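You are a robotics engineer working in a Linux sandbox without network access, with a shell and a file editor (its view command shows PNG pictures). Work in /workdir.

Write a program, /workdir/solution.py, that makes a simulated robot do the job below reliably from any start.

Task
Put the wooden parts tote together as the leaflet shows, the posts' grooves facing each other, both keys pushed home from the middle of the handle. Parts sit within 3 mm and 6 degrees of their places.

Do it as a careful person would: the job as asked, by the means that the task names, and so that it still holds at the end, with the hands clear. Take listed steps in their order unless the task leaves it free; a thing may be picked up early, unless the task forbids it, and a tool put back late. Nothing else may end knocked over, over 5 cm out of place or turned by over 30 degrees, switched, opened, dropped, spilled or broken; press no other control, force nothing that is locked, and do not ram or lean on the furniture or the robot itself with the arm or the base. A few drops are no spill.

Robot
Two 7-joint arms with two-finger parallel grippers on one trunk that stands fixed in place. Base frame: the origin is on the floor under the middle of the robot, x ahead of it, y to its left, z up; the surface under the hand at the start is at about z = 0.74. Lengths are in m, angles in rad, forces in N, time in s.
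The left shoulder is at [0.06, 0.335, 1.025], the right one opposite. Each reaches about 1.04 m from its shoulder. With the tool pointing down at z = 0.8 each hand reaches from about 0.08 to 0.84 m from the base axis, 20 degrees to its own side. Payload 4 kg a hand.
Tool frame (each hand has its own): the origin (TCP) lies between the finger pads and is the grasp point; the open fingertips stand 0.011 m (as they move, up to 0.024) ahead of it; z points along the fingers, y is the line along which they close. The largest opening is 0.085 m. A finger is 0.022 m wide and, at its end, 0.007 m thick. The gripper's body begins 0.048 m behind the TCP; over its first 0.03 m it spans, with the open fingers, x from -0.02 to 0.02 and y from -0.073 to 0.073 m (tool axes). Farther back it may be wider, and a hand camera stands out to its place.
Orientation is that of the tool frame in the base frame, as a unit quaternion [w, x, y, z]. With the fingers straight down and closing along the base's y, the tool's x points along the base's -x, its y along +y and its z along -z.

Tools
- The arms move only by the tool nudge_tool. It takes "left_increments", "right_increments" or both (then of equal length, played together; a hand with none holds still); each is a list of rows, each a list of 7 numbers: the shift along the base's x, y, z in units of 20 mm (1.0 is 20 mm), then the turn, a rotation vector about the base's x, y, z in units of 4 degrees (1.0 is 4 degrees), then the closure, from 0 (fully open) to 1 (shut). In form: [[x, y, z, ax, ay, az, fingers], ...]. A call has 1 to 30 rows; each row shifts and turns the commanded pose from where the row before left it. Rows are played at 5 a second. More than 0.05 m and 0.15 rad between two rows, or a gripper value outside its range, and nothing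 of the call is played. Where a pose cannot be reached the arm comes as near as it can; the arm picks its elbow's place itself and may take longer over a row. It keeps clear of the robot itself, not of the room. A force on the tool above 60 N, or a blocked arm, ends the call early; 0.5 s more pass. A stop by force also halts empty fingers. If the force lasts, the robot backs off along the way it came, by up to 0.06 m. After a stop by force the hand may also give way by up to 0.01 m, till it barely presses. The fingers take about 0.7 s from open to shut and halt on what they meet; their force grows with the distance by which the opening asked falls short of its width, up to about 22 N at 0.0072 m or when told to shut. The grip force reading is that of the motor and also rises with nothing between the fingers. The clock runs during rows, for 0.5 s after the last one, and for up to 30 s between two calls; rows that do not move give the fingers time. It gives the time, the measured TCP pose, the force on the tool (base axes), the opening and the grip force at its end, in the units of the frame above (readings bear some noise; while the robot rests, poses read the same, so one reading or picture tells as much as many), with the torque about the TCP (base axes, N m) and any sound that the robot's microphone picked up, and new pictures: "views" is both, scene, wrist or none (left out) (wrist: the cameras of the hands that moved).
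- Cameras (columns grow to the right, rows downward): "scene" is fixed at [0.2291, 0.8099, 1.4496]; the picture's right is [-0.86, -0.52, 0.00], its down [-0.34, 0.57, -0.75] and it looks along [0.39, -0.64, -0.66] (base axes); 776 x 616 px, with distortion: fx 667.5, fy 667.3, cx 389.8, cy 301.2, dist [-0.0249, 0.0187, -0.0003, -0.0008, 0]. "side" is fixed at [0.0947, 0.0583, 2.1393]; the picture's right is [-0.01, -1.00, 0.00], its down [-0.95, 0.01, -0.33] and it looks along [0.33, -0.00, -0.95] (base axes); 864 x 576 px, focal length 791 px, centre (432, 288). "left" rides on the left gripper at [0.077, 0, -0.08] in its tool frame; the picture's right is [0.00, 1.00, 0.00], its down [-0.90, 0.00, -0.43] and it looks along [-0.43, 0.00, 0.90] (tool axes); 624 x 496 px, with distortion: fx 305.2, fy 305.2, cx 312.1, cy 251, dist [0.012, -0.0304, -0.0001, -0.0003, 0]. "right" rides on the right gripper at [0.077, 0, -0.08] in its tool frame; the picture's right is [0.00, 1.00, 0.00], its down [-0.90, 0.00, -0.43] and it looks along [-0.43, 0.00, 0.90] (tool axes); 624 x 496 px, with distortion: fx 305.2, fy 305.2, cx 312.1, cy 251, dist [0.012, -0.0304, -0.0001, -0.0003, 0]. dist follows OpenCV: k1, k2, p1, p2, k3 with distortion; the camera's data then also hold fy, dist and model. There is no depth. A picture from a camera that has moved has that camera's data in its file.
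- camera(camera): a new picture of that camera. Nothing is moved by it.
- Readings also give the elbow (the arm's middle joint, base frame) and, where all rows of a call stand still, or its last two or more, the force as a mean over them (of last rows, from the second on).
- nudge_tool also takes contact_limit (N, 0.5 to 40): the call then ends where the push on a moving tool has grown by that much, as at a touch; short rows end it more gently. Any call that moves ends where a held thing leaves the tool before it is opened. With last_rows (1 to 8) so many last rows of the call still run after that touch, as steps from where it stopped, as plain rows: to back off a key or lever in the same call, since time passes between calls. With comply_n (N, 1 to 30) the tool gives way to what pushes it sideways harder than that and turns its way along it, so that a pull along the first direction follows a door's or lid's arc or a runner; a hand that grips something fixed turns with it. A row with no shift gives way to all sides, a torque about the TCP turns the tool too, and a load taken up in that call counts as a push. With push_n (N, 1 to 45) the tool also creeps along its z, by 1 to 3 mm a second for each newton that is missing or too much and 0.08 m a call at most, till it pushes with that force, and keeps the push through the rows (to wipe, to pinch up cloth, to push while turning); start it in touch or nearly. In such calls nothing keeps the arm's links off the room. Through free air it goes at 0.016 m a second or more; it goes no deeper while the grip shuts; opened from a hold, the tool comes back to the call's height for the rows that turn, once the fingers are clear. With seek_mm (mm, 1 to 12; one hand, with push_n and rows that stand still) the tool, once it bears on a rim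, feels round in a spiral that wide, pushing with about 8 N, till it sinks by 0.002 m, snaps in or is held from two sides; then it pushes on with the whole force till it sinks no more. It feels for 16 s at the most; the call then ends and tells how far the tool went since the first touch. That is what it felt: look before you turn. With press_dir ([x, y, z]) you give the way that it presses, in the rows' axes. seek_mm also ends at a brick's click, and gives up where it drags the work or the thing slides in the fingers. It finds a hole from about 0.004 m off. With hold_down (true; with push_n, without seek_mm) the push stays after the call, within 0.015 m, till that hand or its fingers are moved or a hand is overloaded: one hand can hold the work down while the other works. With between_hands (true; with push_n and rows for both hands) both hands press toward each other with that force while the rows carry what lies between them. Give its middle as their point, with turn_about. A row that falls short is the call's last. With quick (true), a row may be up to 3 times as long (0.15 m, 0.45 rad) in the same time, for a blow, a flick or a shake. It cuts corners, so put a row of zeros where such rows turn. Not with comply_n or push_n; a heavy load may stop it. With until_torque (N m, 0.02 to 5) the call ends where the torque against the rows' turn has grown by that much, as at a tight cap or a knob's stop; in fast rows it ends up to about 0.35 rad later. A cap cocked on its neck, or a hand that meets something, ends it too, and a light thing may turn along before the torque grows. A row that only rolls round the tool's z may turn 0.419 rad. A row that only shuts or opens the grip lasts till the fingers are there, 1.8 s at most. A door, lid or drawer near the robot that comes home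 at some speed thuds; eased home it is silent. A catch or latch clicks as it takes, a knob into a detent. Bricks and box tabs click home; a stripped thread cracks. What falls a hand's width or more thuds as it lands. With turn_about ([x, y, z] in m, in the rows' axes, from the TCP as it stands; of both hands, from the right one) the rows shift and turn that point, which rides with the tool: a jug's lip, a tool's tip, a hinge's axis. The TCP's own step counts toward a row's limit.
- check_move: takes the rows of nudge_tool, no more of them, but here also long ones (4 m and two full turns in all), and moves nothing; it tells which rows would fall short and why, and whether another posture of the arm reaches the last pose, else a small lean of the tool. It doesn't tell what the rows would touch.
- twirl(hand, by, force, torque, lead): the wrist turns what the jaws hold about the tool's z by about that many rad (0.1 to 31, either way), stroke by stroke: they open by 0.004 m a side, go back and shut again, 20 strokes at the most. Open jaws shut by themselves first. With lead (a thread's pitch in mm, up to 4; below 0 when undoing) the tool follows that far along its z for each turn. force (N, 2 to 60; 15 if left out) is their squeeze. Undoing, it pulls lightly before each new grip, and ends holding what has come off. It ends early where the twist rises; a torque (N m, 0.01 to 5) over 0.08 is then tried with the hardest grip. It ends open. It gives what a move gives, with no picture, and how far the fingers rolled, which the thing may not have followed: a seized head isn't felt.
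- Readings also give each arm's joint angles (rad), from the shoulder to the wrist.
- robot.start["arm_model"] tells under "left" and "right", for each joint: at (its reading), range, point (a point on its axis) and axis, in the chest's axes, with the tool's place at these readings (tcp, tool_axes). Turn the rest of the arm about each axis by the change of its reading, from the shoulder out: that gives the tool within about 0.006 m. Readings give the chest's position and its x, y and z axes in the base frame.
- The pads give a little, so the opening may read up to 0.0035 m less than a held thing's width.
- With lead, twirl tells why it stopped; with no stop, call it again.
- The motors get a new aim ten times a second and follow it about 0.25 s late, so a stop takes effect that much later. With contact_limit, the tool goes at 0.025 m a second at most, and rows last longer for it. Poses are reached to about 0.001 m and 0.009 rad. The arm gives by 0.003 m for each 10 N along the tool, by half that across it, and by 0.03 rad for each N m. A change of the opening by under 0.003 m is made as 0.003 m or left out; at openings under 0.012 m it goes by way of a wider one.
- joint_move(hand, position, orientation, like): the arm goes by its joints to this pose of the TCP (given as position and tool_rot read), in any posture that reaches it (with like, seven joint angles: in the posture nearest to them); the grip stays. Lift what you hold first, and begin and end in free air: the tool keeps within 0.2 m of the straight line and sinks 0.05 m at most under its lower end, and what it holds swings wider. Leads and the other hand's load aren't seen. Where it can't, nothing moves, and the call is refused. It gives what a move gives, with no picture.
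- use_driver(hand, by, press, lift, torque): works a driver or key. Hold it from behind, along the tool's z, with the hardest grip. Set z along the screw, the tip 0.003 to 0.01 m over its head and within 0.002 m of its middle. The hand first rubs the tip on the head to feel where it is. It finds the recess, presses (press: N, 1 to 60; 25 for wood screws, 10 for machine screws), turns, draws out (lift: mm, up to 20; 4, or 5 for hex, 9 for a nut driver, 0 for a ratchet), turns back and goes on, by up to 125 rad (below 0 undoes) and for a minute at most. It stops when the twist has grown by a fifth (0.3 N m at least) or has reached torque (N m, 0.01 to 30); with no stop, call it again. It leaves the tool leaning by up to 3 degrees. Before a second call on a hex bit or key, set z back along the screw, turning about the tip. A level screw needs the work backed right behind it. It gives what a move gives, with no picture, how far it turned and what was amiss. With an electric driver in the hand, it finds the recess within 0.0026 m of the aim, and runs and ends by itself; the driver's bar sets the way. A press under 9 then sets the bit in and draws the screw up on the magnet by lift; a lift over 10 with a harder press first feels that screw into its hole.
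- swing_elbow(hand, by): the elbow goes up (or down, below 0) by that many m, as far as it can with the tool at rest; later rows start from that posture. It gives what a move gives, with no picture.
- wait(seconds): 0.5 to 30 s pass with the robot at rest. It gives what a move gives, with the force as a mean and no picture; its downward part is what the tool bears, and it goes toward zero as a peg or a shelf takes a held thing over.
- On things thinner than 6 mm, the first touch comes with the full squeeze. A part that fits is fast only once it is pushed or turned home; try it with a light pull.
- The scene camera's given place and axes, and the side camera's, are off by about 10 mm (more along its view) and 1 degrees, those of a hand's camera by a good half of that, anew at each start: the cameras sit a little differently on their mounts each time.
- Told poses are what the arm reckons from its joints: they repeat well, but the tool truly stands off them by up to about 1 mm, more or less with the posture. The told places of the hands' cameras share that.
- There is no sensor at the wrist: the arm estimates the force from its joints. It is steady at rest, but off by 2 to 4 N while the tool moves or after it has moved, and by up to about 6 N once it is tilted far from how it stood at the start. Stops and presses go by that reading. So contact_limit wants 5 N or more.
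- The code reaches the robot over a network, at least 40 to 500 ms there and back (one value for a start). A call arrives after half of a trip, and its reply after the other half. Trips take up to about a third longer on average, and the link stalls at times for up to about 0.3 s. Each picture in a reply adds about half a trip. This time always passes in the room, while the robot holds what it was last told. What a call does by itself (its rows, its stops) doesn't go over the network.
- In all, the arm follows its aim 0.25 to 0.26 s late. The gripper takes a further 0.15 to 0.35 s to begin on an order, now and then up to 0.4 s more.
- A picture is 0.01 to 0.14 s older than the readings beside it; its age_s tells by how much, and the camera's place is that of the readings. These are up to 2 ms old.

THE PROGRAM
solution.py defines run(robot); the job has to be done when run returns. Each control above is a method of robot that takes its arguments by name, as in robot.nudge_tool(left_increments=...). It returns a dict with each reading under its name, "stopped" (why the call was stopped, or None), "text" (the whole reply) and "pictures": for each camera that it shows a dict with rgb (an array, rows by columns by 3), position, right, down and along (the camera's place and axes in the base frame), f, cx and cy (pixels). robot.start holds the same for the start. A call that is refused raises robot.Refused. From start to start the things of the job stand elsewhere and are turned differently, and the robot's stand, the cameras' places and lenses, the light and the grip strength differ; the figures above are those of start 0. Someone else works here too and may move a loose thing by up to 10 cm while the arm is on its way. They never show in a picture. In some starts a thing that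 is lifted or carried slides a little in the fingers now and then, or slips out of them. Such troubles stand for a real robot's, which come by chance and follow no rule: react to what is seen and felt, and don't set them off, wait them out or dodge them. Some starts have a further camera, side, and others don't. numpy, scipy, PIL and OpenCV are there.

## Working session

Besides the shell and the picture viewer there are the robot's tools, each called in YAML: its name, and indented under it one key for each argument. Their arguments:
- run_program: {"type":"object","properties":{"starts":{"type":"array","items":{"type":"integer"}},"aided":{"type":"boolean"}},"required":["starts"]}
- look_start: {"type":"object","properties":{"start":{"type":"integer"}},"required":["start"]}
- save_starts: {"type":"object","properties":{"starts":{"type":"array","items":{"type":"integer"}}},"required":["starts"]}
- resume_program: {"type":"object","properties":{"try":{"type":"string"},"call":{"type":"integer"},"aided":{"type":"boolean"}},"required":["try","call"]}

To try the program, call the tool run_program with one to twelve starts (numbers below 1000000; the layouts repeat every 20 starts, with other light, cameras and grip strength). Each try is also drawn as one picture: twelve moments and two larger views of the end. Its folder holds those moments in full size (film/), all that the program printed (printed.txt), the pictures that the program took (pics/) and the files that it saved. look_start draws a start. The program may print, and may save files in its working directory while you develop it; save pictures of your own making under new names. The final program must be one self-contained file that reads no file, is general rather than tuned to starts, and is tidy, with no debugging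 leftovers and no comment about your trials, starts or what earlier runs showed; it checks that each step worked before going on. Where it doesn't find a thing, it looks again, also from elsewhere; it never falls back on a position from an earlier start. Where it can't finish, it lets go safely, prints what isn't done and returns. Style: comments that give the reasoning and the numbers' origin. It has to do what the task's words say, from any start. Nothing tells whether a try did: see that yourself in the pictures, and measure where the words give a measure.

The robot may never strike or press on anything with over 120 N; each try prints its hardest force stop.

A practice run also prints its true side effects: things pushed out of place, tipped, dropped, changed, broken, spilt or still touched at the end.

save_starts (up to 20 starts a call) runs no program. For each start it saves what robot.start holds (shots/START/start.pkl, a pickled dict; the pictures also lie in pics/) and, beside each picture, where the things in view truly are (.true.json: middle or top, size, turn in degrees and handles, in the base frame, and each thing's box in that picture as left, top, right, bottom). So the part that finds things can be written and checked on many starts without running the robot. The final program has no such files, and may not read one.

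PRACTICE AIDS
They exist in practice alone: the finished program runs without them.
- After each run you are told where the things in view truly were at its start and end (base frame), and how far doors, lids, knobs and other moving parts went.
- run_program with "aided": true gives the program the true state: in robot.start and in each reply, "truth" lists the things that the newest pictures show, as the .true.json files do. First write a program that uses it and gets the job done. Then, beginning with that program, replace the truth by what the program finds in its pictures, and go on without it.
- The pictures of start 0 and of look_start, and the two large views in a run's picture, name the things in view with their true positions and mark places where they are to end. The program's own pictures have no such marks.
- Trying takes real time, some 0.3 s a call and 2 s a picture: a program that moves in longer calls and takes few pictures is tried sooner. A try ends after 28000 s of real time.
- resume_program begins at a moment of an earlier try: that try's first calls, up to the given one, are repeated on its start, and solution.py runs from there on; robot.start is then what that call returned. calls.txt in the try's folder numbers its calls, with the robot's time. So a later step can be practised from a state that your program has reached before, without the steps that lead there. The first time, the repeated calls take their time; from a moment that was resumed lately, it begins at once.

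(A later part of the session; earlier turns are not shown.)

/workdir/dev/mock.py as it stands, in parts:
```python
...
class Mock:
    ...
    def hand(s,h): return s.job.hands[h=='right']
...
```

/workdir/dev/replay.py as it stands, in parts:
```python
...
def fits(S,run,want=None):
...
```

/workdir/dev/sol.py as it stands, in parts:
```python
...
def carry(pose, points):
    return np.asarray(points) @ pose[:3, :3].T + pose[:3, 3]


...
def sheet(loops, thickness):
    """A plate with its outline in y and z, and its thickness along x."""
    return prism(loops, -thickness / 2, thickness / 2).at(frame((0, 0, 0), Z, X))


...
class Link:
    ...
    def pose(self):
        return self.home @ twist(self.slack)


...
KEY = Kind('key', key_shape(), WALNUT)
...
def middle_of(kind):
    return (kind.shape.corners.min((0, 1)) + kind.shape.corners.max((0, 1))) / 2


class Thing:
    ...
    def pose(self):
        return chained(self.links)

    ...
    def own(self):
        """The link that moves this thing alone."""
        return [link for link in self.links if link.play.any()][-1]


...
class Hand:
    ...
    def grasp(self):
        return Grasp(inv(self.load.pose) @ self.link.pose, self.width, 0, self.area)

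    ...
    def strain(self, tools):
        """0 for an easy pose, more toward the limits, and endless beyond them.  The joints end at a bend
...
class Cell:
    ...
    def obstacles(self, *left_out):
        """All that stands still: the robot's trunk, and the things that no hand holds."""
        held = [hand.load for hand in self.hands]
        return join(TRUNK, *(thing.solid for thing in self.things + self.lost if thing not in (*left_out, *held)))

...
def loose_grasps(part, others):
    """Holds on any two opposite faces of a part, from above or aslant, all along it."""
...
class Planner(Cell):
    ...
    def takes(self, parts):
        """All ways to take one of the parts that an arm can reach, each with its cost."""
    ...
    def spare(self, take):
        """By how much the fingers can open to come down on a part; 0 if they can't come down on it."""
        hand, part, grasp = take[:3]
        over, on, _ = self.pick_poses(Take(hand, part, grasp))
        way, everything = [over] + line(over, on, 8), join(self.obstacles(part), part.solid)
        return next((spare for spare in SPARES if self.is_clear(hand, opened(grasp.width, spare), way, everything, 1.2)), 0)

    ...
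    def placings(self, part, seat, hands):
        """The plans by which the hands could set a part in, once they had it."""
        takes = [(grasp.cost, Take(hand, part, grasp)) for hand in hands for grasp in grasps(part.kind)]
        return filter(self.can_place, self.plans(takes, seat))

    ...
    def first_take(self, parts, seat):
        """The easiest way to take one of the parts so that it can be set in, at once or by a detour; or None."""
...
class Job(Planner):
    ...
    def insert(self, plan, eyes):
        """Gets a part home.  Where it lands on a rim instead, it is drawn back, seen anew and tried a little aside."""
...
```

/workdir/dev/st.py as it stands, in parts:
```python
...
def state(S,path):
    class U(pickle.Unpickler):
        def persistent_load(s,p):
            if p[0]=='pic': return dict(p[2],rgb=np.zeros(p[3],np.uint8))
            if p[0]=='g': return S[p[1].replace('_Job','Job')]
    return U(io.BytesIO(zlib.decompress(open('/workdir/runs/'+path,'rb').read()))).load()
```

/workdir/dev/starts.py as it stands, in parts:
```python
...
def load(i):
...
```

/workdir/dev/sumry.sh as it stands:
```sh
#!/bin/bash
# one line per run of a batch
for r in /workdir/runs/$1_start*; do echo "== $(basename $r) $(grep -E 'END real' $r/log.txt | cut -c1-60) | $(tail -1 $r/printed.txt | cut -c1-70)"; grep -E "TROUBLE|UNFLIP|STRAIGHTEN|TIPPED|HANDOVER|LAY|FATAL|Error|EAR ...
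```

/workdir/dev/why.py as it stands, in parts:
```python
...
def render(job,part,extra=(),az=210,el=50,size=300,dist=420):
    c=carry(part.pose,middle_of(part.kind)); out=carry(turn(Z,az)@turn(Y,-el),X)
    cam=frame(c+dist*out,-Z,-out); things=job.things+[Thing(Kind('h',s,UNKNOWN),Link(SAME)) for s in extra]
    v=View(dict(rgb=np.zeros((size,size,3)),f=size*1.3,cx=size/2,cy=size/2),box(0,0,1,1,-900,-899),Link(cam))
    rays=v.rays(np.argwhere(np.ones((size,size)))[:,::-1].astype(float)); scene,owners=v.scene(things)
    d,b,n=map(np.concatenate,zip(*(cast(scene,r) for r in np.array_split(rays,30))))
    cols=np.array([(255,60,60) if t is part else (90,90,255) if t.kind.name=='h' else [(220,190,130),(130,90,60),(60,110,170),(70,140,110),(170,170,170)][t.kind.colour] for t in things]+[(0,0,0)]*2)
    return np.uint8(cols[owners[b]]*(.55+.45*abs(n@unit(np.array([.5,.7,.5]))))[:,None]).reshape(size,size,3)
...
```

```bash
cd /workdir && grep -vE "play|borne|candidate" runs/017_start59/log.txt | tail -40 | cut -c1-260; cat > dev/w3.py <<'E'
"""w3.py run/state: why no take"""
import sys; args=sys.argv[1:]; sys.argv=['cover','x']
import why; from cover import *; import st,cv2
job=st.state(S,args[0]); seat=next(s for s in job.seats if not s.part)
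part=[p for p in job.parts if p.kind is seat.kind and not p.seat][-1]
print(part.kind.name,carry(part.own.pose,middle_of(part.kind)).round(1),part.pose[:3,:3].round(2),job.kit.pose[:3,3].round())
g=list(loose_grasps(part,job.obstacles(part))); takes=job.takes([part]); ok=[t for _,t in takes if job.spare(t)]
print('grasps',len(g),'takes',len(takes),'spare',len(ok),sorted({(t.hand.name,round(t.grasp.width)) for t in ok}),'placings',{p.hand.name for p in job.placings(part,seat,job.hands)})
for x in g[:40]: 
    T=part.pose@x.tool; print(round(x.width),round(x.area),T[:3,2].round(2),T[:3,1].round(2),[round(float(h.strain(T)),2) for h in job.hands])
t=time.time(); print(job.first_take([part],seat) and 'TAKE',time.time()-t)
vis.sheet([why.render(job,part,dist=200 if part.kind is KEY else 380,az=az) for az in (210,300,120)],cols=3)
E
cd dev && python3 w3.py 017_start59/state_1387.pkl
```

```text
1387 2494.9 TRUTH fatal {'name': 'grooved post', 'centre': [0.575, 0.175, 0.811], 'size': [0.022, 0.022, 0.107], 'yaw': -180.0, 'tilt': 0, 'foot_top_z': [0.758, 0.865]}
1387 2494.9 TRUTH fatal {'name': 'grooved post', 'centre': [0.575, -0.035, 0.811], 'size': [0.022, 0.022, 0.107], 'yaw': 90.0, 'tilt': 0, 'foot_top_z': [0.758, 0.865]}
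1387 2494.9 TRUTH fatal {'name': 'long divider', 'centre': [0.515, 0.07, 0.799], 'size': [0.203, 0.006, 0.066], 'yaw': -90.0, 'tilt': 0, 'foot_top_z': [0.766, 0.832]}
1387 2494.9 TRUTH fatal {'name': 'tall end panel', 'centre': [0.515, 0.175, 0.857], 'size': [0.109, 0.006, 0.17], 'yaw': -180.0, 'tilt': 0, 'foot_top_z': [0.772, 0.942]}
1387 2494.9 TRUTH fatal {'name': 'side panel', 'centre': [0.455, 0.069, 0.811], 'size': [0.199, 0.006, 0.079], 'yaw': 90.0, 'tilt': 0, 'foot_top_z': [0.772, 0.851]}
1387 2494.9 TRUTH fatal {'name': 'top rail', 'centre': [0.576, 0.07, 0.856], 'size': [0.236, 0.022, 0.009], 'yaw': -90.0, 'tilt': 0, 'foot_top_z': [0.852, 0.861]}
1387 2494.9 TRUTH fatal {'name': 'handle key', 'centre': [0.341, -0.235, 0.762], 'size': [0.038, 0.016, 0.016], 'yaw': 145.0, 'tilt': 0, 'foot_top_z': [0.754, 0.77]}
1387 2494.9 TRUTH fatal {'name': 'tall end panel', 'centre': [0.515, -0.035, 0.857], 'size': [0.109, 0.006, 0.17], 'yaw': 0.0, 'tilt': 0, 'foot_top_z': [0.772, 0.942]}
1387 2494.9 TRUTH fatal {'name': 'side panel', 'centre': [0.575, 0.07, 0.811], 'size': [0.199, 0.006, 0.079], 'yaw': -90.0, 'tilt': 0, 'foot_top_z': [0.772, 0.851]}
1387 2494.9 TRUTH fatal {'name': 'top rail', 'centre': [0.455, 0.07, 0.856], 'size': [0.236, 0.022, 0.009], 'yaw': -90.0, 'tilt': 0, 'foot_top_z': [0.852, 0.861]}
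1387 2494.9 TRUTH fatal {'name': 'handle key', 'centre': [0.398, -0.346, 0.748], 'size': [0.038, 0.016, 0.016], 'yaw': 22.0, 'tilt': 90, 'foot_top_z': [0.74, 0.756]}
1387 2494.9 TRUTH fatal {'name': 'short divider', 'centre': [0.515, 0.019, 0.802], 'size': [0.113, 0.006, 0.06], 'yaw': 180.0, 'tilt': 0, 'foot_top_z': [0.772, 0.832]}
1387 2494.9 TRUTH fatal {'name': 'short divider', 'centre': [0.515, 0.122, 0.802], 'size': [0.113, 0.006, 0.06], 'yaw': 0.0, 'tilt': 0, 'foot_top_z': [0.772, 0.832]}
1387 2494.9 TRUTH fatal {'name': 'short divider', 'centre': [0.515, 0.071, 0.802], 'size': [0.113, 0.006, 0.06], 'yaw': 0.0, 'tilt': 0, 'foot_top_z': [0.772, 0.832]}
1387 2494.9 Traceback (most recent call last):
  File "<string>", line 25, in _f
  File "solution.py", line 2185, in fetch
    raise Trouble(f'no hand can take the {seat.kind.name} where it lies')
<run_path>.Trouble: no hand can take the key where it lies

During handling of the above exception, another exception occurred:

Traceback (most recent call last):
  File "solution.py", line 2321, in run
    _run(_Robot(robot))
    ~~~~^^^^^^^^^^^^^^^
  File "solution.py", line 2257, in run
    stage()
    ~~~~~^^
  File "solution.py", line 2232, in build
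    self.advance(seat)
    ~~~~~~~~~~~~^^^^^^
  File "<string>", line 48, in _a
  File "solution.py", line 2216, in advance
    self.fetch(seat, parts)
    ~~~~~~~~~~^^^^^^^^^^^^^
  File "<string>", line 29, in _f
SystemError: no hand can take the key where it lies

1387 2494.9 END real 2658 cpu 267
key [-116.6 -415.5   -6.1] [[-0.01  0.93 -0.37]
 [-0.    0.37  0.93]
 [ 1.    0.01  0.  ]] [515.  70. 754.]
grasps 0 takes 0 spare 0 [] placings {'left', 'right'}
None 0.40192174911499023
```

View /workdir/v/a.png

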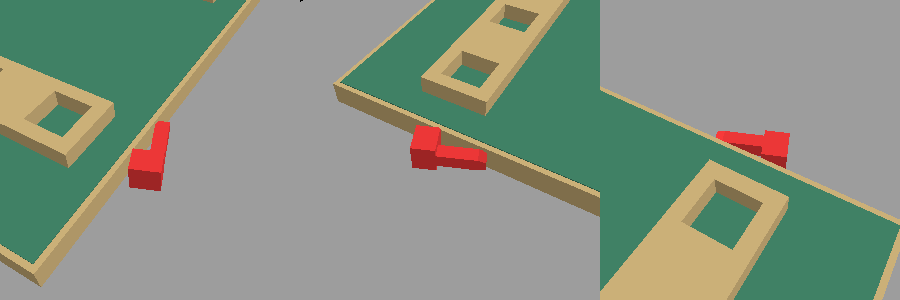

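```bash
cd /workdir && cat dev/starts.py; python3 - <<'E'
import sys; sys.path.insert(0,'dev'); import starts, numpy as np
for i in range(20):
    s,k,keys=starts.load(i)
    print(i,k,[( (np.array(q['centre'])*1000-(k[0],k[1],754)).round().tolist(),q['yaw'],q['tilt']) for q in keys])
E
ls shots | head -80
```

```text
import pickle,json,numpy as np
def load(i):
    s=pickle.load(open(f'/workdir/shots/{i}/start.pkl','rb'))
    things=[]
    for c in s['pictures']:
        for t in json.load(open(f'/workdir/shots/{i}/pics/000_{c}.true.json'))['things']:
            if not any(t['centre']==u['centre'] for u in things): things.append(t)
    posts=[t for t in things if t['name']=='grooved post']; p0=max(posts,key=lambda t:t['centre'][1])
    kit=np.array(p0['centre'][:2])*1000+[130,190]
    return s,kit,[t for t in things if t['name']=='handle key']
0 [615. 120.] [([-28.0, -351.0, 8.0], 36.0, 0), ([-122.0, -439.0, -6.0], 36.0, 0)]
1 [615.  20.] [([-75.0, -271.0, 8.0], -70.0, 0), ([-29.0, -375.0, 8.0], 0.0, 0)]
2 [565. -30.] [([-48.0, -302.0, 8.0], 137.0, 0), ([-80.0, -439.0, -6.0], 42.0, 0)]
3 [615.  20.] [([-46.0, -332.0, 8.0], -177.0, 0), ([-167.0, -430.0, -6.0], 45.0, 0)]
4 [465. -30.] [([-29.0, -315.0, 8.0], 0.0, 0), ([-36.0, -378.0, 8.0], 29.0, 0)]
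5 [565.  20.] [([-29.0, -315.0, 8.0], 0.0, 0), ([-131.0, -432.0, -6.0], -94.0, 0)]
6 [615. 120.] [([-56.0, -294.0, 8.0], -131.0, 0), ([-54.0, -411.0, 8.0], -45.0, 0)]
7 [465. -30.] [([-29.0, -315.0, 8.0], 0.0, 0), ([-113.0, -461.0, -6.0], 23.0, 0)]
8 [665.  20.] [([-29.0, -315.0, 8.0], 0.0, 0), ([-171.0, -420.0, 3.0], 139.0, 31)]
9 [515.  20.] [([-29.0, -315.0, 8.0], 0.0, 0), ([-29.0, -375.0, 8.0], 0.0, 0)]
10 [615. -30.] [([-29.0, -315.0, 8.0], 0.0, 0), ([-163.0, -432.0, -6.0], 121.0, 0)]
11 [565. -30.] [([-67.0, -301.0, 8.0], 56.0, 0), ([-77.0, -419.0, -6.0], 4.0, 0)]
12 [565.  70.] [([-29.0, -315.0, 8.0], 0.0, 0), ([-29.0, -375.0, 8.0], 0.0, 0)]
13 [465.  20.] [([-50.0, -304.0, 8.0], 161.0, 0), ([-88.0, -436.0, -6.0], -41.0, 0)]
14 [515.  20.] [([-176.0, -261.0, 8.0], 14.0, 0), ([-180.0, -377.0, 8.0], 27.0, 0)]
15 [665.  20.] [([-20.0, -340.0, 8.0], -92.0, 0), ([-98.0, -457.0, -6.0], 33.0, 0)]
16 [615.  20.] [([-78.0, -271.0, 8.0], -41.0, 0), ([-104.0, -424.0, -6.0], 32.0, 0)]
17 [465.  20.] [([-29.0, -315.0, 8.0], 0.0, 0), ([-110.0, -430.0, -6.0], 171.0, 0)]
18 [515.  70.] [([-51.0, -304.0, 8.0], 178.0, 0), ([-29.0, -375.0, 8.0], 0.0, 0)]
19 [515.  70.] [([-174.0, -304.0, 8.0], 145.0, 0), ([-120.0, -417.0, -1.0], 28.0, 90)]
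0
1
10
11
12
13
14
15
16
17
18
19
2
3
4
5
50
6
7
8
9
```

```bash
cd /workdir/dev && cat drops.py | head -70; (timeout 560 python3 cover.py d1.pkl > /tmp/c1.txt 2>&1 &) ; timeout 560 python3 cover.py d2.pkl > /tmp/c2.txt 2>&1; wc -l /tmp/c1.txt /tmp/c2.txt; cat /tmp/c1.txt /tmp/c2.txt | awk '{k=$2; h="?"; for(i=1;i<=NF;i++) if($i=="NONE"||$i=="direct"||$i=="detour"||$i=="FLOOR") h=$i; c[k" "h]++} END{for(x in c) print x,c[x]}' | sort
```

```text
"""own physics model of dropped parts, to collect resting poses for planner tests: drops.py out n start..."""
import sys,pickle,numpy as np,mujoco
out,N=sys.argv[1],int(sys.argv[2]); which=list(map(int,sys.argv[3:])); sys.argv=['mock','-1']
from mock import *
rec=[]
follow0=Cell.follow
def follow(self,hand,path):
    if hand.load and path:
        rel=inv(hand.link.pose)@hand.load.pose
        seat=next(k for k,s in enumerate(self.seats) if not s.part)
        rec.append(dict(seat=seat,hand=hand.name,kind=hand.load.kind.name,path=[t@rel for t in [hand.tool]+path],
            others=[(p.kind.name,p.pose,self.seats.index(p.seat) if p.seat else None) for p in self.parts if p is not hand.load],
            solid=self.obstacles().corners[2:],easel=self.easel.links[-1].pose))
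    return follow0(self,hand,path)
Cell.follow=follow
KINDS={k.name:k for k in (POST,LONG,END,SIDE,SHORT,RAIL,HANDLE,KEY)}
def model(r,mu):
    meshes=[];geoms=[];body=[]
    def mesh(c):
        meshes.append(f'<mesh name="m{len(meshes)}" vertex="{" ".join(f"{v:.5f}" for v in (c/1000).ravel())}"/>'); return f'<geom type="mesh" mesh="m{len(meshes)-1}" density="550"/>'
    for c in r['solid']:
        if np.ptp(c,axis=0).min()>.2 and c[:,2].min()<1050: geoms.append(mesh(c))
    for c in KINDS[r['kind']].shape.corners: body.append(mesh(c))
    return mujoco.MjModel.from_xml_string(f'''<mujoco><option timestep="0.001" cone="elliptic"><flag multiccd="enable"/></option><default><geom friction="{mu} 0.005 0.0001" solref="0.004 0.8"/></default><asset>{"".join(meshes)}</asset>
    <worldbody>{"".join(geoms)}<body><freejoint/>{"".join(body)}</body></worldbody></mujoco>''')
rng=np.random.default_rng(which[0]); cases=[]
for i in which:
    s,k,keys=starts.load(i); m=Mock(s); m.keys=keys; job=m.job=Job(m); job.rough_board=lambda:shift(*k,754); rec.clear()
    for p,y in zip(job.parts,(-90,0,-90,180)): p.own.home=p.own.home@turn(Z,y)
    job.build()
    for r in rec:
        for n in range(N):
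            M=model(r,rng.choice([.4,.7,1.])); D=mujoco.MjData(M); j=rng.integers(1,len(r['path'])); P=r['path'][j]
            x,y,z,w=(Rotation.from_rotvec(rng.normal(size=3)*.03)*Rotation.from_matrix(P[:3,:3])).as_quat()
            D.qpos[:]=np.r_[P[:3,3]/1000,w,x,y,z]; v=untwist(inv(r['path'][j-1])@P)*5*rng.uniform(.3,1)
            D.qvel[:]=np.r_[P[:3,:3]@v[:3]/1000,v[3:]+rng.normal(size=3)*.7]
            for _ in range(2500): mujoco.mj_step(M,D)
            w,x,y,z=D.qpos[3:]; T=shift(*D.qpos[:3]*1000); T[:3,:3]=Rotation.from_quat((x,y,z,w)).as_matrix()
            cases.append(dict({a:b for a,b in r.items() if a not in('solid','path')},start=i,kit=k,pose=T,drop=P))
    print(i,len(cases),flush=True)
    pickle.dump(cases,open(out,'wb'))
  145 /tmp/c1.txt
  206 /tmp/c2.txt
  351 total
end NONE 5
end detour 17
end direct 20
handle detour 8
handle direct 10
key NONE 3
key detour 13
key direct 25
long detour 8
long direct 13
post NONE 2
post detour 28
post direct 54
short NONE 8
short detour 35
short direct 20
side NONE 4
side detour 23
side direct 15
top NONE 3
top detour 13
top direct 24
```

```bash
cd /workdir/dev; pgrep -af cover.py; wc -l /tmp/c1.txt /tmp/c2.txt; grep NONE /tmp/c1.txt | sed 's/^/1:/' | cut -c1-110; grep NONE /tmp/c2.txt | sed 's/^/2:/' | cut -c1-110
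```

```text
  145 /tmp/c1.txt
  206 /tmp/c2.txt
  351 total
1:3 post NONE mid [  -5. -214.   11.] up [ 1.  0. -0.] None t 1
1:17 end panel NONE mid [ 144. -181.   36.] up [-0.93 -0.05  0.36] None t 1
1:23 side panel NONE mid [136. -12.   6.] up [-1.    0.   -0.06] None t 1
1:41 top rail NONE mid [-117.   16.    5.] up [-0. -0. -1.] None t 1
1:48 key NONE mid [-43. -27.  37.] up [0. 1. 0.] None t 1
1:51 key NONE mid [ -42. -147.    8.] up [ 0. -0.  1.] None t 2
1:56 post NONE mid [-107. -104.   20.] up [ 0.72 -0.69  0.09] None t 1
1:71 end panel NONE mid [ 168. -354.   66.] up [-0.79  0.04  0.61] None t 4
1:81 short divider NONE mid [  -2. -212.   16.] up [-1.  0.  0.] None t 0
1:82 short divider NONE mid [ 0. 48. 74.] up [-0.7   0.08  0.71] None t 4
1:83 short divider NONE mid [ -18. -170.   19.] up [0.95 0.15 0.28] None t 2
1:122 end panel NONE mid [ 126. -199.   12.] up [-0.94 -0.32 -0.15] None t 156
1:126 side panel NONE mid [103. 284.  16.] up [-1. -0. -0.] None t 1
1:127 side panel NONE mid [102. 279.  16.] up [-1.  0. -0.] None t 1
1:133 short divider NONE mid [  -5. -173.   17.] up [-1.    0.09  0.01] None t 1
1:141 top rail NONE mid [121.  49.   5.] up [0. 0. 1.] None t 1
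1:144 top rail NONE mid [-121.   28.   10.] up [-0.62 -0.   -0.78] None t 1
2:21 side panel NONE mid [-17. 279.  16.] up [ 1. -0. -0.] None t 1
2:71 end panel NONE mid [ 165. -111.   49.] up [-0.91 -0.31  0.27] None t 1
2:82 short divider NONE mid [   7. -202.   16.] up [ 1. -0.  0.] None t 0
2:124 end panel NONE mid [172. -36.  34.] up [-0.65 -0.63 -0.43] None t 0
2:132 short divider NONE mid [ -75. -204.   10.] up [ 0.97 -0.   -0.24] None t 1
2:183 short divider NONE mid [  -4. -205.   16.] up [-1. -0. -0.] None t 1
2:185 short divider NONE mid [30. 20. 36.] up [ 0.86 -0.   -0.51] None t 1
2:201 key NONE mid [-36. -83.  26.] up [ 1. -0.  0.] None t 1
```

```bash
cd /workdir/dev && timeout 560 python3 why.py 1:3 1:17 1:23 1:41 1:48 1:51 1:56 1:71 1:81 1:82 1:83 1:122 1:126 1:133 1:141 1:144 2:21 2:71 2:124 2:132 2>&1 | cut -c1-170
```

```text
1:3 post [615. 120.] grasps 0 takes 8 spare 0 [] placings {'right', 'left'}
1:17 end panel [615. 120.] grasps 0 takes 2 spare 0 [] placings {'right', 'left'}
1:23 side panel [615. 120.] grasps 0 takes 0 spare 0 [] placings {'right', 'left'}
1:41 top rail [615. 120.] grasps 0 takes 0 spare 0 [] placings {'right', 'left'}
1:48 key [615. 120.] grasps 0 takes 24 spare 0 [] placings {'right', 'left'}
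1:51 key [615. 120.] grasps 0 takes 63 spare 0 [] placings {'right', 'left'}
1:56 post [465. -30.] grasps 13 takes 33 spare 0 [] placings {'right', 'left'}
1:71 end panel [465. -30.] grasps 46 takes 2 spare 1 [('right', 22)] placings {'right', 'left'}
1:81 short divider [465. -30.] grasps 0 takes 0 spare 0 [] placings {'right', 'left'}
1:82 short divider [465. -30.] grasps 0 takes 179 spare 0 [] placings {'right', 'left'}
1:83 short divider [465. -30.] grasps 3 takes 92 spare 0 [] placings {'right', 'left'}
1:122 end panel [665.  20.] grasps 1 takes 1 spare 1 [('right', 78)] placings {'right', 'left'}
1:126 side panel [665.  20.] grasps 10 takes 0 spare 0 [] placings {'right', 'left'}
1:133 short divider [665.  20.] grasps 0 takes 0 spare 0 [] placings {'right', 'left'}
1:141 top rail [665.  20.] grasps 45 takes 0 spare 0 [] placings {'right', 'left'}
1:144 top rail [665.  20.] grasps 1 takes 1 spare 0 [] placings {'right', 'left'}
2:21 side panel [615.  20.] grasps 0 takes 0 spare 0 [] placings {'right', 'left'}
2:71 end panel [465.  20.] grasps 0 takes 16 spare 0 [] placings {'right', 'left'}
2:124 end panel [565. -30.] grasps 0 takes 0 spare 0 [] placings {'right', 'left'}
2:132 short divider [565. -30.] grasps 0 takes 0 spare 0 [] placings {'right', 'left'}
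```

View /workdir/v/a.png

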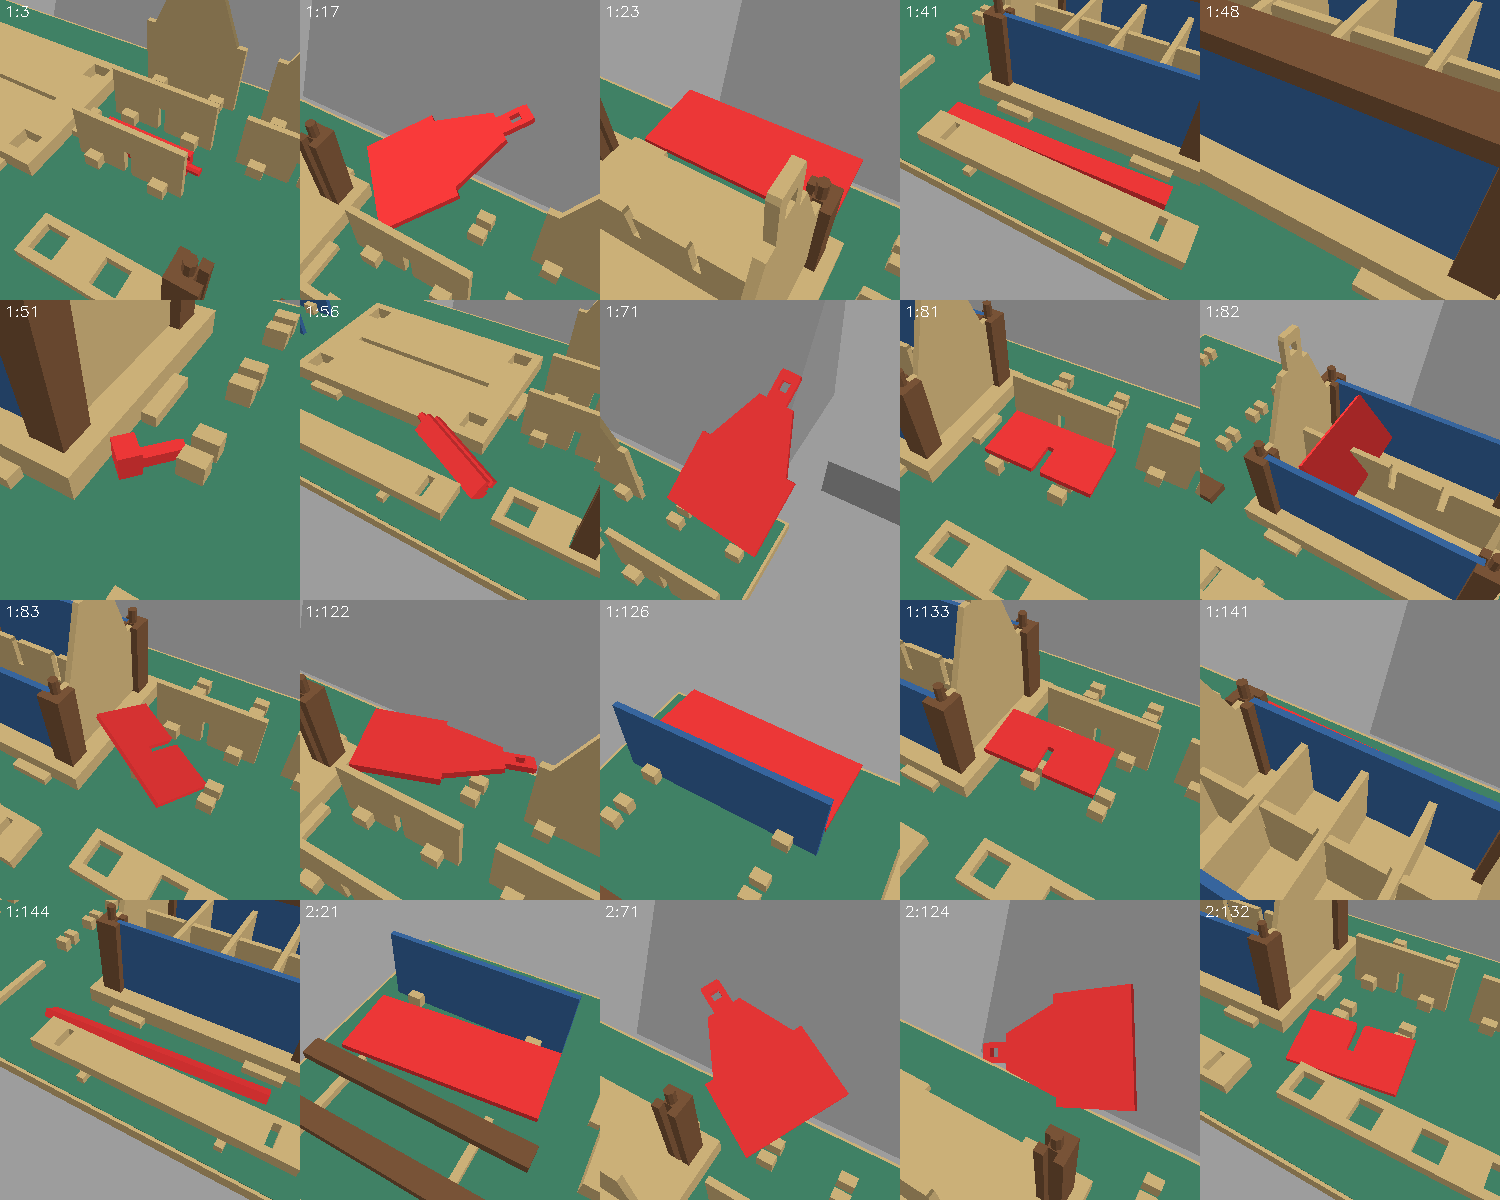

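```bash
cd /workdir && dev/sumry.sh 017 700; for s in 50 57 58; do echo "#### $s"; grep -E "grooves|FOUND|PLAN post|HANDOVER|SITS post|TROUBLE|DROP |TRUTH found.*post" runs/017_start$s/log.txt | cut -c1-200 | head -48 | tail -36; done
```

```text
== 017_start40 2176 3543.6 END real 3489 cpu 371 | Not set in: short divider, top rail, top rail, handle, key, key
140 post DROP;298 post is not where it was;332 HO;340 post DROP;618 side panel DROP;676 HO;790 short divider DROP;931 short divider would not go in;976 short divider would not go in;1014 short divider would not go in;1052 short divider would not go in;1054 LAY;1065 short divider is not where it was;1130 short divider DROP;1486 TROUBLE stopped in row 4 (right hand): the arm was blocked (upper arm on something outside); the commanded pose is now the measured one;

== 017_start45  306  461.9 END real 582 cpu 67 | 
91 post slipped out of the fingers;260 TROUBLE no hand can take the post where it lies;306 FATAL no hand can take the post where it lies;SystemError: no hand can take the post where it lies;

== 017_start48 7283 11424.3 END real 9694 cpu 1192 | Not set in: end panel, side panel, side panel, short divider, short di
138 post DROP;266 post is not where it was;413 end panel DROP;1320 left hand fell short;1507 left hand fell short;1666 left hand fell short;1854 left hand fell short;2035 left hand fell short;2222 left hand fell short;2401 left hand fell short;2582 left hand fell short;2856 left hand fell short;3049 left hand fell short;3233 left hand fell short;3455 left hand fell short;3634 left hand fell short;3808 left hand fell short;3993 left hand fell short;4270 left hand fell short;4484 left hand fell short;4668 left hand fell short;4822 left hand fell short;5025 left hand fell short;5207 left hand fell short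;5395 left hand fell short;5856 left hand fell short;6038 left hand fell short;6233 left hand

== 017_start49 1019 1841.7 END real 1680 cpu 152 | Not set in: long divider, end panel, end panel, side panel, side panel
237 long divider DROP;

== 017_start50  508  957.4 END real 1308 cpu 162 | Not set in: post, long divider, end panel, end panel, side panel, side
2 UNFLIP right [-49.  35. -69.  65.  33. 100.  80.] 45 -79;154 post DROP;251 HO;337 post would not go in;381 post would not go in;417 post would not go in;452 post would not go in;454 LAY;460 left hand has no clear way;462 LAY;462 left hand has no clear way;464 LAY;464 left hand has no clear way;466 LAY;466 left hand has no clear way;468 LAY;468 left hand has no clear way;470 LAY;470 left hand has no clear way;472 LAY;472 left hand has no clear way;474 LAY;474 left hand has no clear way;476 LAY;476 left hand has no clear way;478 LAY;478 left hand has no clear way;480 LAY;480 left hand has no clear way;482 LAY;482 left hand has no clear way;484 LAY;484 left hand has no clear way;486 LAY;486 l

== 017_start52 1013 1499.3 END real 1517 cpu 176 | Not set in: long divider, end panel, end panel, side panel, side panel
237 long divider slipped out of the fingers;445 TROUBLE stopped in row 5 (right hand): the arm was blocked (upper arm on something outside); the commanded pose is now the measured one;

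== 017_start53  715 1349.5 END real 1441 cpu 153 | 
253 long divider DROP;293 long divider is not where it was;351 HO;423 end panel DROP;473 long divider does not stand straight;475 STRAIGHTEN left [ 0.  0. -1.] [ 0.  0. 62.];552 end panel is not where it was;600 end panel is not where it was;645 TROUBLE no hand can take the end panel where it lies;715 FATAL no hand can take the end panel where it lies;SystemError: no hand can take the end panel where it lies;

== 017_start57  599  990.3 END real 1374 cpu 227 | Not set in: post, long divider, end panel, end panel, side panel, side
186 post DROP;291 post is not where it was;361 HO;425 post would not go in;467 post would not go in;500 post would not go in;544 post would not go in;546 LAY;555 left hand has no clear way;557 LAY;557 left hand has no clear way;559 LAY;559 left hand has no clear way;561 LAY;561 left hand has no clear way;563 LAY;563 left hand has no clear way;565 LAY;565 left hand has no clear way;567 LAY;567 left hand has no clear way;569 LAY;569 left hand has no clear way;571 LAY;571 left hand has no clear way;573 LAY;573 left hand has no clear way;575 LAY;575 left hand has no clear way;577 LAY;577 left hand has no clear way;579 LAY;579 left hand has no clear way;581 LAY;581 left hand has no clear way;583 

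== 017_start58 1766 2383.5 END real 2898 cpu 305 | Not set in: end panel, side panel, side panel, short divider, short di
194 post DROP;305 long divider DROP;517 end panel would not go in;557 end panel would not go in;597 end panel would not go in;631 end panel would not go in;633 LAY;693 end panel would not go in;732 end panel would not go in;775 end panel would not go in;812 end panel would not go in;814 LAY;903 end panel is not where it was;1335 end panel would not go in;1373 end panel would not go in;1410 end panel would not go in;1450 end panel would not go in;1452 LAY;1574 end panel would not go in;1616 end panel would not go in;1650 end panel would not go in;1690 end panel would not go in;1692 LAY;

== 017_start59 1387 2494.9 END real 2658 cpu 267 | 
155 post slipped out of the fingers;220 HO;302 long divider DROP;686 end panel DROP;754 HO;932 short divider DROP;1111 HO;1225 top rail DROP;1268 HO;1323 handle DROP;1362 TROUBLE no hand can take the key where it lies;1387 FATAL no hand can take the key where it lies;SystemError: no hand can take the key where it lies;

#### 50
 152  303.1 DROP post [-129. -370.  137.]
 154  306.4 TROUBLE the post slipped out (on purpose)
 210  401.2   grooves [  0.   0. -25. -32.] 2
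 210  401.2   grooves [ -4.   0. -31. -41.] 2
 210  401.2   grooves [  0.   0. -45. -32.] 2
 210  401.2   grooves [ 34.  -8.   0. -15.] 2
 210  401.2   grooves [ -4.   0. -15. -45.] 3
 210  401.2   grooves [  0.   0. -33. -18.] 3
 210  401.2   grooves [  0.   0. -24.  -2.] 3
 210  401.2   grooves [  0.   0. -34. -35.] 3
 210  401.2   grooves [  0.   0. -40. -35.] 1
 210  401.2   grooves [  0.   0. -41. -35.] 1
 210  401.2   grooves [  0.   0.  -8. -46.] 2
 210  401.2   grooves [  0.  -5. -56. -26.] 0
 210  401.2 FOUND post [-129.5 -369.3   40.6] up [ 0.01  0.   -1.  ] heading 177
 210  401.2 TRUTH found {'name': 'grooved post', 'centre': [0.485, -0.22, 0.807], 'size': [0.022, 0.022, 0.107], 'yaw': -90.0, 'tilt': 0, 'foot_top_z': [0.754, 0.861]}
 210  401.2 TRUTH found {'name': 'grooved post', 'centre': [0.675, -0.135, 0.811], 'size': [0.022, 0.022, 0.107], 'yaw': 90.0, 'tilt': 0, 'foot_top_z': [0.758, 0.865]}
 210  401.2 TRUTH found {'name': 'grooved post', 'centre': [0.675, 0.076, 0.811], 'size': [0.022, 0.022, 0.107], 'yaw': -180.0, 'tilt': 0, 'foot_top_z': [0.758, 0.865]}
 210  401.2 TRUTH found {'name': 'grooved post', 'centre': [0.485, -0.399, 0.807], 'size': [0.022, 0.022, 0.107], 'yaw': -179.0, 'tilt': 0, 'foot_top_z': [0.754, 0.861]}
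 210  401.2 PLAN post [-60. 105.] right from [-130. -190.] tool z [ 0.  0. -1.] y [1. 0. 0.] at [ 0.  0. 90.] area 130
 214  417.2   grooves [ 27.  71. -76.  -8.] 0
 242  466.4   SITS post 0.94 [ 0.05  0.24 -0.38] [0.2  0.03 0.04] gain 0
 242  466.4 PLAN post [ -60. -105.] right from [-129. -369.] tool z [-0.01 -0.    1.  ] y [0. 1. 0.] at [-3. -0.  2.] area 364
 248  481.2   grooves [ 50.  -8.   0. -15.] 0
 251  489.6 HANDOVER right [ 0.  2. 92.] [ 0.   -0.21 -0.98]
 337  638.8 TROUBLE the post would not go in
 381  705.7 TROUBLE the post would not go in
 417  758.9 TROUBLE the post would not go in
 452  809.4 TROUBLE the post would not go in
 460  824.1 TROUBLE the left hand has no clear way
 462  829.3 TROUBLE the left hand has no clear way
 464  834.8 TROUBLE the left hand has no clear way
 466  840.4 TROUBLE the left hand has no clear way
 468  846.0 TROUBLE the left hand has no clear way
 470  851.8 TROUBLE the left hand has no clear way
 472  858.0 TROUBLE the left hand has no clear way
#### 57
 184  299.3 DROP post [-123. -163.  102.]
 186  302.0 TROUBLE the post slipped out (on purpose)
 211  338.5   SITS post 0.17 [-0.61 -0.09 -1.91] [0.54 1.13 0.94] gain 1
 251  399.3   grooves [  4.  30. -63.  -8.] 3
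 251  399.3   grooves [ 24.   0.   0. -49.] 2
 251  399.3   grooves [ 32.   0.   0. -48.] 2
 251  399.3   grooves [  0.   0. -12. -39.] 2
 251  399.3   grooves [ -4.  -0. -22. -22.] 2
 251  399.3   grooves [  2.  30. -57.  -3.] 0
 251  399.3 FOUND post [-114.1 -130.    53.2] up [-0.  0.  1.] heading 0
 251  399.3 TRUTH found {'name': 'grooved post', 'centre': [0.351, -0.11, 0.807], 'size': [0.022, 0.022, 0.107], 'yaw': -89.0, 'tilt': 0, 'foot_top_z': [0.754, 0.861]}
 251  399.3 TRUTH found {'name': 'grooved post', 'centre': [0.525, 0.125, 0.811], 'size': [0.022, 0.022, 0.107], 'yaw': -180.0, 'tilt': 0, 'foot_top_z': [0.758, 0.865]}
 251  399.3 TRUTH found {'name': 'grooved post', 'centre': [0.335, -0.29, 0.807], 'size': [0.022, 0.022, 0.107], 'yaw': -90.0, 'tilt': 0, 'foot_top_z': [0.754, 0.861]}
 251  399.3 TRUTH found {'name': 'grooved post', 'centre': [0.525, -0.085, 0.811], 'size': [0.022, 0.022, 0.107], 'yaw': 89.0, 'tilt': 0, 'foot_top_z': [0.758, 0.865]}
 251  399.3 PLAN post [-60. 105.] right from [-130. -310.] tool z [ 0.   -0.21 -0.98] y [1. 0. 0.] at [ 0.  2. 92.] area 130
 258  419.1   grooves [ 25.  66. -16.  -4.] 0
 287  460.1   SITS post 0.93 [-0.13  0.11 -0.35] [ 0.06  0.3  -0.96] gain 0
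 287  460.1 PLAN post [ -60. -105.] right from [-114. -130.] tool z [ 0.   -0.21 -0.98] y [1. 0. 0.] at [ 0.  2. 92.] area 130
 291  467.6   grooves [  0.  32. -67.  -8.] 0
 291  467.6 TROUBLE the post is not where it was
 314  499.2   SITS post 0.22 [ 0.16  0.22 -2.22] [-0.16  1.41 -0.05] gain 8
 353  557.0   grooves [  0.  18. -17. -33.] 2
 353  557.0   grooves [-13.  -7. -30. -12.] 3
 353  557.0   grooves [ -8. -20. -29. -24.] 0
 353  557.0   grooves [-22.  -2. -52. -22.] 3
 353  557.0   grooves [-22. -10. -42. -26.] 0
 353  557.0   grooves [-11.   1. -57. -14.] 2
 353  557.0   grooves [  0.  17. -17. -33.] 0
 353  557.0   grooves [-21. -18. -26. -39.] 2
 353  557.0 FOUND post [-114.  -129.8   40. ] up [ 0. -0. -1.] heading -91
 353  557.0 TRUTH found {'name': 'grooved post', 'centre': [0.351, -0.11, 0.807], 'size': [0.022, 0.022, 0.107], 'yaw': -89.0, 'tilt': 0, 'foot_top_z': [0.754, 0.861]}
 353  557.0 TRUTH found {'name': 'grooved post', 'centre': [0.525, 0.125, 0.811], 'size': [0.022, 0.022, 0.107], 'yaw': 180.0, 'tilt': 0, 'foot_top_z': [0.758, 0.865]}
 353  557.0 TRUTH found {'name': 'grooved post', 'centre': [0.405, 0.125, 0.811], 'size': [0.022, 0.022, 0.107], 'yaw': -90.0, 'tilt': 0, 'foot_top_z': [0.758, 0.865]}
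 353  557.0 TRUTH found {'name': 'grooved post', 'centre': [0.525, -0.085, 0.811], 'size': [0.022, 0.022, 0.107], 'yaw': 89.0, 'tilt': 0, 'foot_top_z': [0.758, 0.865]}
 353  557.0 PLAN post [ -60. -105.] right from [-114. -130.] tool z [0.   0.5  0.87] y [ 1.  0. -0.] at [  0. -19.  38.] area 180
 358  574.1   grooves [  0.  17. -17. -50.] 0
#### 58
 181  267.9   SITS post 0.96 [-0.08  0.2  -0.33] [ 0.13  0.11 -0.19] gain 0
 181  267.9 PLAN post [ -60. -105.] right from [-130. -190.] tool z [ 0.  0. -1.] y [1. 0. 0.] at [ 0.  0. 90.] area 130
 186  275.2   grooves [ 45.  70. -46.  -4.] 0
 192  286.4 DROP post [ -71. -118.  102.]
 194  288.8 TROUBLE the post slipped out (on purpose)
 223  331.4   SITS post 0.14 [-0.2   0.44  0.42] [0.98 0.56 0.27] gain 4
 252  369.0   grooves [  0.   0.   0. -69.] 2
 252  369.0   grooves [  0.   0.   0. -70.] 2
 252  369.0   grooves [  0.   0.   0. -69.] 2
 252  369.0   grooves [  0.   0.   0. -61.] 2
 252  369.0   grooves [  0.   0. -68.   0.] 0
 252  369.0   grooves [  0.   0. -69.   0.] 0
 252  369.0   grooves [  0.   0.   0. -70.] 1
 252  369.0   grooves [  0.   0. -68.   0.] 0
 252  369.0   grooves [  0.   0.   0. -69.] 1
 252  369.0   grooves [  0.   0. -70.   0.] 0
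 252  369.0   grooves [  0.   0.   0. -69.] 0
 252  369.0 FOUND post [-23.3 -85.8  27.9] up [ 0.01 -1.    0.02] heading 19
 252  369.0 TRUTH found {'name': 'grooved post', 'centre': [0.492, -0.015, 0.783], 'size': [0.022, 0.022, 0.107], 'yaw': -174.0, 'tilt': 90, 'foot_top_z': [0.772, 0.794]}
 252  369.0 TRUTH found {'name': 'grooved post', 'centre': [0.455, 0.175, 0.811], 'size': [0.022, 0.022, 0.107], 'yaw': -90.0, 'tilt': 0, 'foot_top_z': [0.758, 0.865]}
 252  369.0 TRUTH found {'name': 'grooved post', 'centre': [0.575, 0.175, 0.811], 'size': [0.022, 0.022, 0.107], 'yaw': -179.0, 'tilt': 0, 'foot_top_z': [0.758, 0.865]}
 252  369.0 TRUTH found {'name': 'grooved post', 'centre': [0.575, -0.035, 0.811], 'size': [0.022, 0.022, 0.107], 'yaw': 90.0, 'tilt': 0, 'foot_top_z': [0.758, 0.865]}
 252  369.0 PLAN post [ -60. -105.] left from [ -62. -123.] tool z [-0.    0.48 -0.88] y [-1.  0. -0.] at [  0. -19.  83.] area 176
 261  390.7   grooves [  0.   0.   0. -85.] 0
 282  423.1   SITS post 0.94 [ 0.23  0.18 -0.77] [-0.44 -0.07 -0.22] gain 0
 303  455.4 DROP long divider [ 31.  88. 161.]
 305  457.8 TROUBLE the long divider slipped out (on purpose)
 377  560.8 FOUND long divider [25.4 70.7 50.9] up [-0. -0.  1.] heading -46
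 377  560.8 TRUTH found {'name': 'grooved post', 'centre': [0.455, -0.035, 0.811], 'size': [0.022, 0.022, 0.107], 'yaw': 90.0, 'tilt': 0, 'foot_top_z': [0.758, 0.865]}
 377  560.8 TRUTH found {'name': 'grooved post', 'centre': [0.455, 0.175, 0.811], 'size': [0.022, 0.022, 0.107], 'yaw': -90.0, 'tilt': 0, 'foot_top_z': [0.758, 0.865]}
 377  560.8 TRUTH found {'name': 'grooved post', 'centre': [0.575, 0.175, 0.811], 'size': [0.022, 0.022, 0.107], 'yaw': -179.0, 'tilt': 0, 'foot_top_z': [0.758, 0.865]}
 377  560.8 TRUTH found {'name': 'grooved post', 'centre': [0.575, -0.035, 0.811], 'size': [0.022, 0.022, 0.107], 'yaw': 90.0, 'tilt': 0, 'foot_top_z': [0.758, 0.865]}
 517  756.0 TROUBLE the end panel would not go in
 557  798.6 TROUBLE the end panel would not go in
 597  841.9 TROUBLE the end panel would not go in
 631  876.9 TROUBLE the end panel would not go in
```

```bash
cd /workdir && for s in 49 52; do echo "#### $s"; awk '$1>=225 && $1<=420' runs/017_start$s/log.txt | grep -vE "play|raised|borne|TRUTH" | cut -c1-190 | head -24; done; echo "#### 40"; awk '$1>=1125 && $1<=1300' runs/017_start40/log.txt | grep -vE "play|raised|borne|TRUTH" | cut -c1-190 | head -12; echo "#### 48"; awk '$1>=410 && $1<=600' runs/017_start48/log.txt | grep -vE "play|raised|borne|TRUTH" | cut -c1-190 | head -22
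```

```text
#### 49
 235  427.9 DROP long divider [ 11.  33. 161.]
 236  429.2 SOUND ['heard: thud']
 237  430.5 TROUBLE the long divider slipped out (on purpose)
 265  479.2   SITS long divider 0.24 [-0.42 -0.06 -2.72] [ 1.31  0.19 -0.05] gain 0
 267  482.5   patches long divider []
 284  511.5   patches long divider [(239.0, -74.0, 100.0, 0.19)]
 311  564.4   patches long divider []
 322  584.7   patches long divider [(246.0, -84.0, 111.0, 0.46)]
 349  633.7   patches long divider []
 355  644.2   patches long divider [(303.0, -286.0, 76.0, 0.36)]
 383  692.1   patches long divider []
 388  700.8   patches long divider []
 393  709.3   patches long divider []
 404  726.0   patches long divider []
#### 52
 228  335.8   pick look [ 0.12 -0.05  0.03] [-0.   -0.31  0.05] arm [ 0.22 -0.35 -0.16]
 237  352.4 SOUND ['heard: thud']
 237  352.4 TEXT time_s: 352.4
 237  352.4 TROUBLE the long divider slipped out of the fingers
 256  375.0   SITS long divider 0.1 [ 0.   -0.66 -0.21] [ 0.35  0.4  -0.1 ] gain 13
 260  380.9   patches long divider []
 270  392.1   patches long divider []
 277  404.2   patches long divider []
 283  412.9   patches long divider []
 287  419.2   patches long divider []
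 292  427.1   patches long divider [(243.0, -239.0, 68.0, 0.41)]
 311  450.6     candidate [ 194.5 -245.3   86.6] up [ 0.23 -0.12 -0.97] heading -178 edges 89 634 outline 10234 34544
 311  450.6     candidate [ 217.5 -246.5   12.4] up [ 0.17 -0.01  0.99] heading -1 edges 92 507 outline 10686 31633
 311  450.6     candidate [ 194.8 -250.4   90. ] up [ 0.05 -0.16 -0.99] heading -176 edges 82 655 outline 10165 28259
 311  450.6     candidate [ 177.3 -252.4   23. ] up [ 0.08 -0.27  0.96] heading 7 edges 120 533 outline 8803 28040
 321  471.4   patches long divider []
 326  478.1   patches long divider []
 330  483.8   patches long divider []
 341  499.0   patches long divider []
 357  523.2   patches long divider [(207.0, 169.0, 19.0, 0.14)]
 377  548.9     candidate [ 13.9 121.7  15.6] up [ 0.3  -0.17  0.94] heading 137 edges 14 70 outline 1462 8237
 377  548.9     candidate [ -2.9 109.4  21.2] up [-0.23 -0.05  0.97] heading -13 edges 16 54 outline 1200 7622
 377  548.9     candidate [-18.9  11.5  28.5] up [ 0.99  0.11 -0.03] heading -24 edges 9 82 outline 918 7556
 377  548.9     candidate [30.8 43.9 85.8] up [ 0.36  0.11 -0.93] heading 134 edges 16 105 outline 1147 6886
#### 40
1128 1813.5 DROP short divider [ 20. -74. 237.]
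1129 1814.5 SOUND ['heard: thud']
1130 1815.8 TROUBLE the short divider slipped out (on purpose)
1154 1856.3   SITS short divider 0.11 [-0.08  0.69 -0.63] [0.79 0.73 0.33] gain 3
1157 1860.8   patches short divider []
1175 1888.3   patches short divider [(58.0, 23.0, 65.0, 0.62), (231.0, -68.0, 128.0, 0.78), (58.0, 9.0, 46.0, 0.28)]
1219 1953.8     candidate [12.8 45.6 73.2] up [-0.97  0.19 -0.15] heading -13 edges 39 157 outline 8644 23117
1219 1953.8     candidate [ 3.6 36.5 67.7] up [-0.96  0.27 -0.09] heading 7 edges 20 132 outline 8511 23598
1219 1953.8     candidate [-11.1  17.9 103.3] up [-0.97 -0.24  0.01] heading 42 edges 114 249 outline 7886 23216
1219 1953.8     candidate [-6.8 21.8 72.7] up [-0.93 -0.    0.37] heading 129 edges 79 230 outline 7764 25050
1219 1953.8     candidate [-1.3 42.6 64.2] up [ 0.99 -0.14  0.01] heading -179 edges 64 247 outline 7727 23275
1219 1953.8     candidate [ -4.5 -34.7 101.1] up [-0.92 -0.38  0.03] heading -180 edges 110 298 outline 6879 24408
#### 48
 411  663.2 DROP end panel [ 102. -204.  150.]
 413  665.8 TROUBLE the end panel slipped out (on purpose)
 444  714.6   SITS end panel 0.16 [-0.66 -0.49 -0.07] [-0.27  0.32 -0.29] gain 4
 451  726.9   patches end panel [(100.0, -38.0, -0.0, 0.28)]
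 474  759.9     candidate [ 98.3 -56.8   9.1] up [0.97 0.12 0.23] heading 101 edges 102 267 outline 12178 35383
 474  759.9     candidate [  2.1 -13.2  57.5] up [ 0.86  0.48 -0.15] heading -120 edges 48 330 outline 10684 39686
 474  759.9     candidate [ 46.6 -58.4  78.2] up [ 0.85 -0.46 -0.26] heading 4 edges 70 398 outline 11774 37337
 474  759.9     candidate [ 92.4 -49.5  29.2] up [ 0.81 -0.45  0.37] heading 81 edges 38 381 outline 10643 36801
 474  759.9     candidate [ 91.5 -57.4  42. ] up [ 0.74 -0.64  0.2 ] heading 68 edges 43 425 outline 10225 34246
 474  759.9     candidate [ 105.8 -123.7   11.6] up [-0.99  0.08  0.1 ] heading -168 edges 69 308 outline 7239 38546
 485  785.3   patches end panel [(106.0, -67.0, -0.0, 0.52), (243.0, -213.0, 49.0, 0.5), (94.0, -84.0, -0.0, 0.33), (95.0, -68.0, -0.0, 0.19)]
 500  806.1     candidate [ 7.7 26.1 73.1] up [ 0.92  0.26 -0.29] heading -142 edges 73 309 outline 14266 40214
 500  806.1     candidate [ 99.7 -74.5  22.1] up [ 0.99 -0.1   0.08] heading 74 edges 19 239 outline 12448 41198
 500  806.1     candidate [ 47.6 -73.4  84.1] up [ 0.85 -0.36 -0.38] heading 3 edges 61 351 outline 12743 40602
 500  806.1     candidate [ 93.8 -58.8  36.7] up [ 0.76 -0.59  0.27] heading 73 edges 41 458 outline 10968 35949
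 500  806.1     candidate [ 97.5 -65.5  30.7] up [ 0.82 -0.47  0.32] heading 82 edges 49 374 outline 10991 39243
 511  825.9     candidate [ 116.4 -111.5   89.3] up [-0.27 -0.16  0.95] heading -82 edges 84 199 outline 4785 13535
 511  825.9     candidate [ 243.2 -230.7   66. ] up [ 0.08 -0.07  0.99] heading 175 edges 193 484 outline 4694 13983
 511  825.9     candidate [  93.4 -172.1   91.3] up [-0.23  0.19  0.96] heading -169 edges 78 181 outline 1441 21217
 511  825.9     candidate [ 237.5 -231.6   70.8] up [-0.13  0.08  0.99] heading -5 edges 223 478 outline 3216 10643
 511  825.9     candidate [ 270.1 -246.5  137.1] up [ 0.08 -1.    0.02] heading 79 edges 103 618 outline 2888 18875
 511  825.9   SITS long divider 0.85 [0.49 0.26 0.33] [ 0.05 -0.27  0.03] gain 0
```

```bash
cd /workdir/dev && cat > p1.py <<'E'
"""p1.py scale run:call ...: the plain views of the last fit at a call"""
import vis,replay,numpy as np,sys,cv2
S=vis.load(); globals().update({k:v for k,v in S.items() if k[:2]!='__'})
sc=float(sys.argv[1]); ims=[]
for a in sys.argv[2:]:
    run,n=a.split(':'); n=int(n)
    o=max((o for k,o in replay.fits(S,run,lambda k:k==n)),key=lambda o:len(o[0]))
    for v in o[0][:4]: ims.append(cv2.resize(np.array(v.picture['rgb']),None,fx=sc,fy=sc,interpolation=cv2.INTER_AREA))
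vis.sheet(ims,cols=4)
E
python3 p1.py 0.62 017_start49:265 017_start52:256 017_start40:1154 017_start48:444
```

```text
(no output)
```

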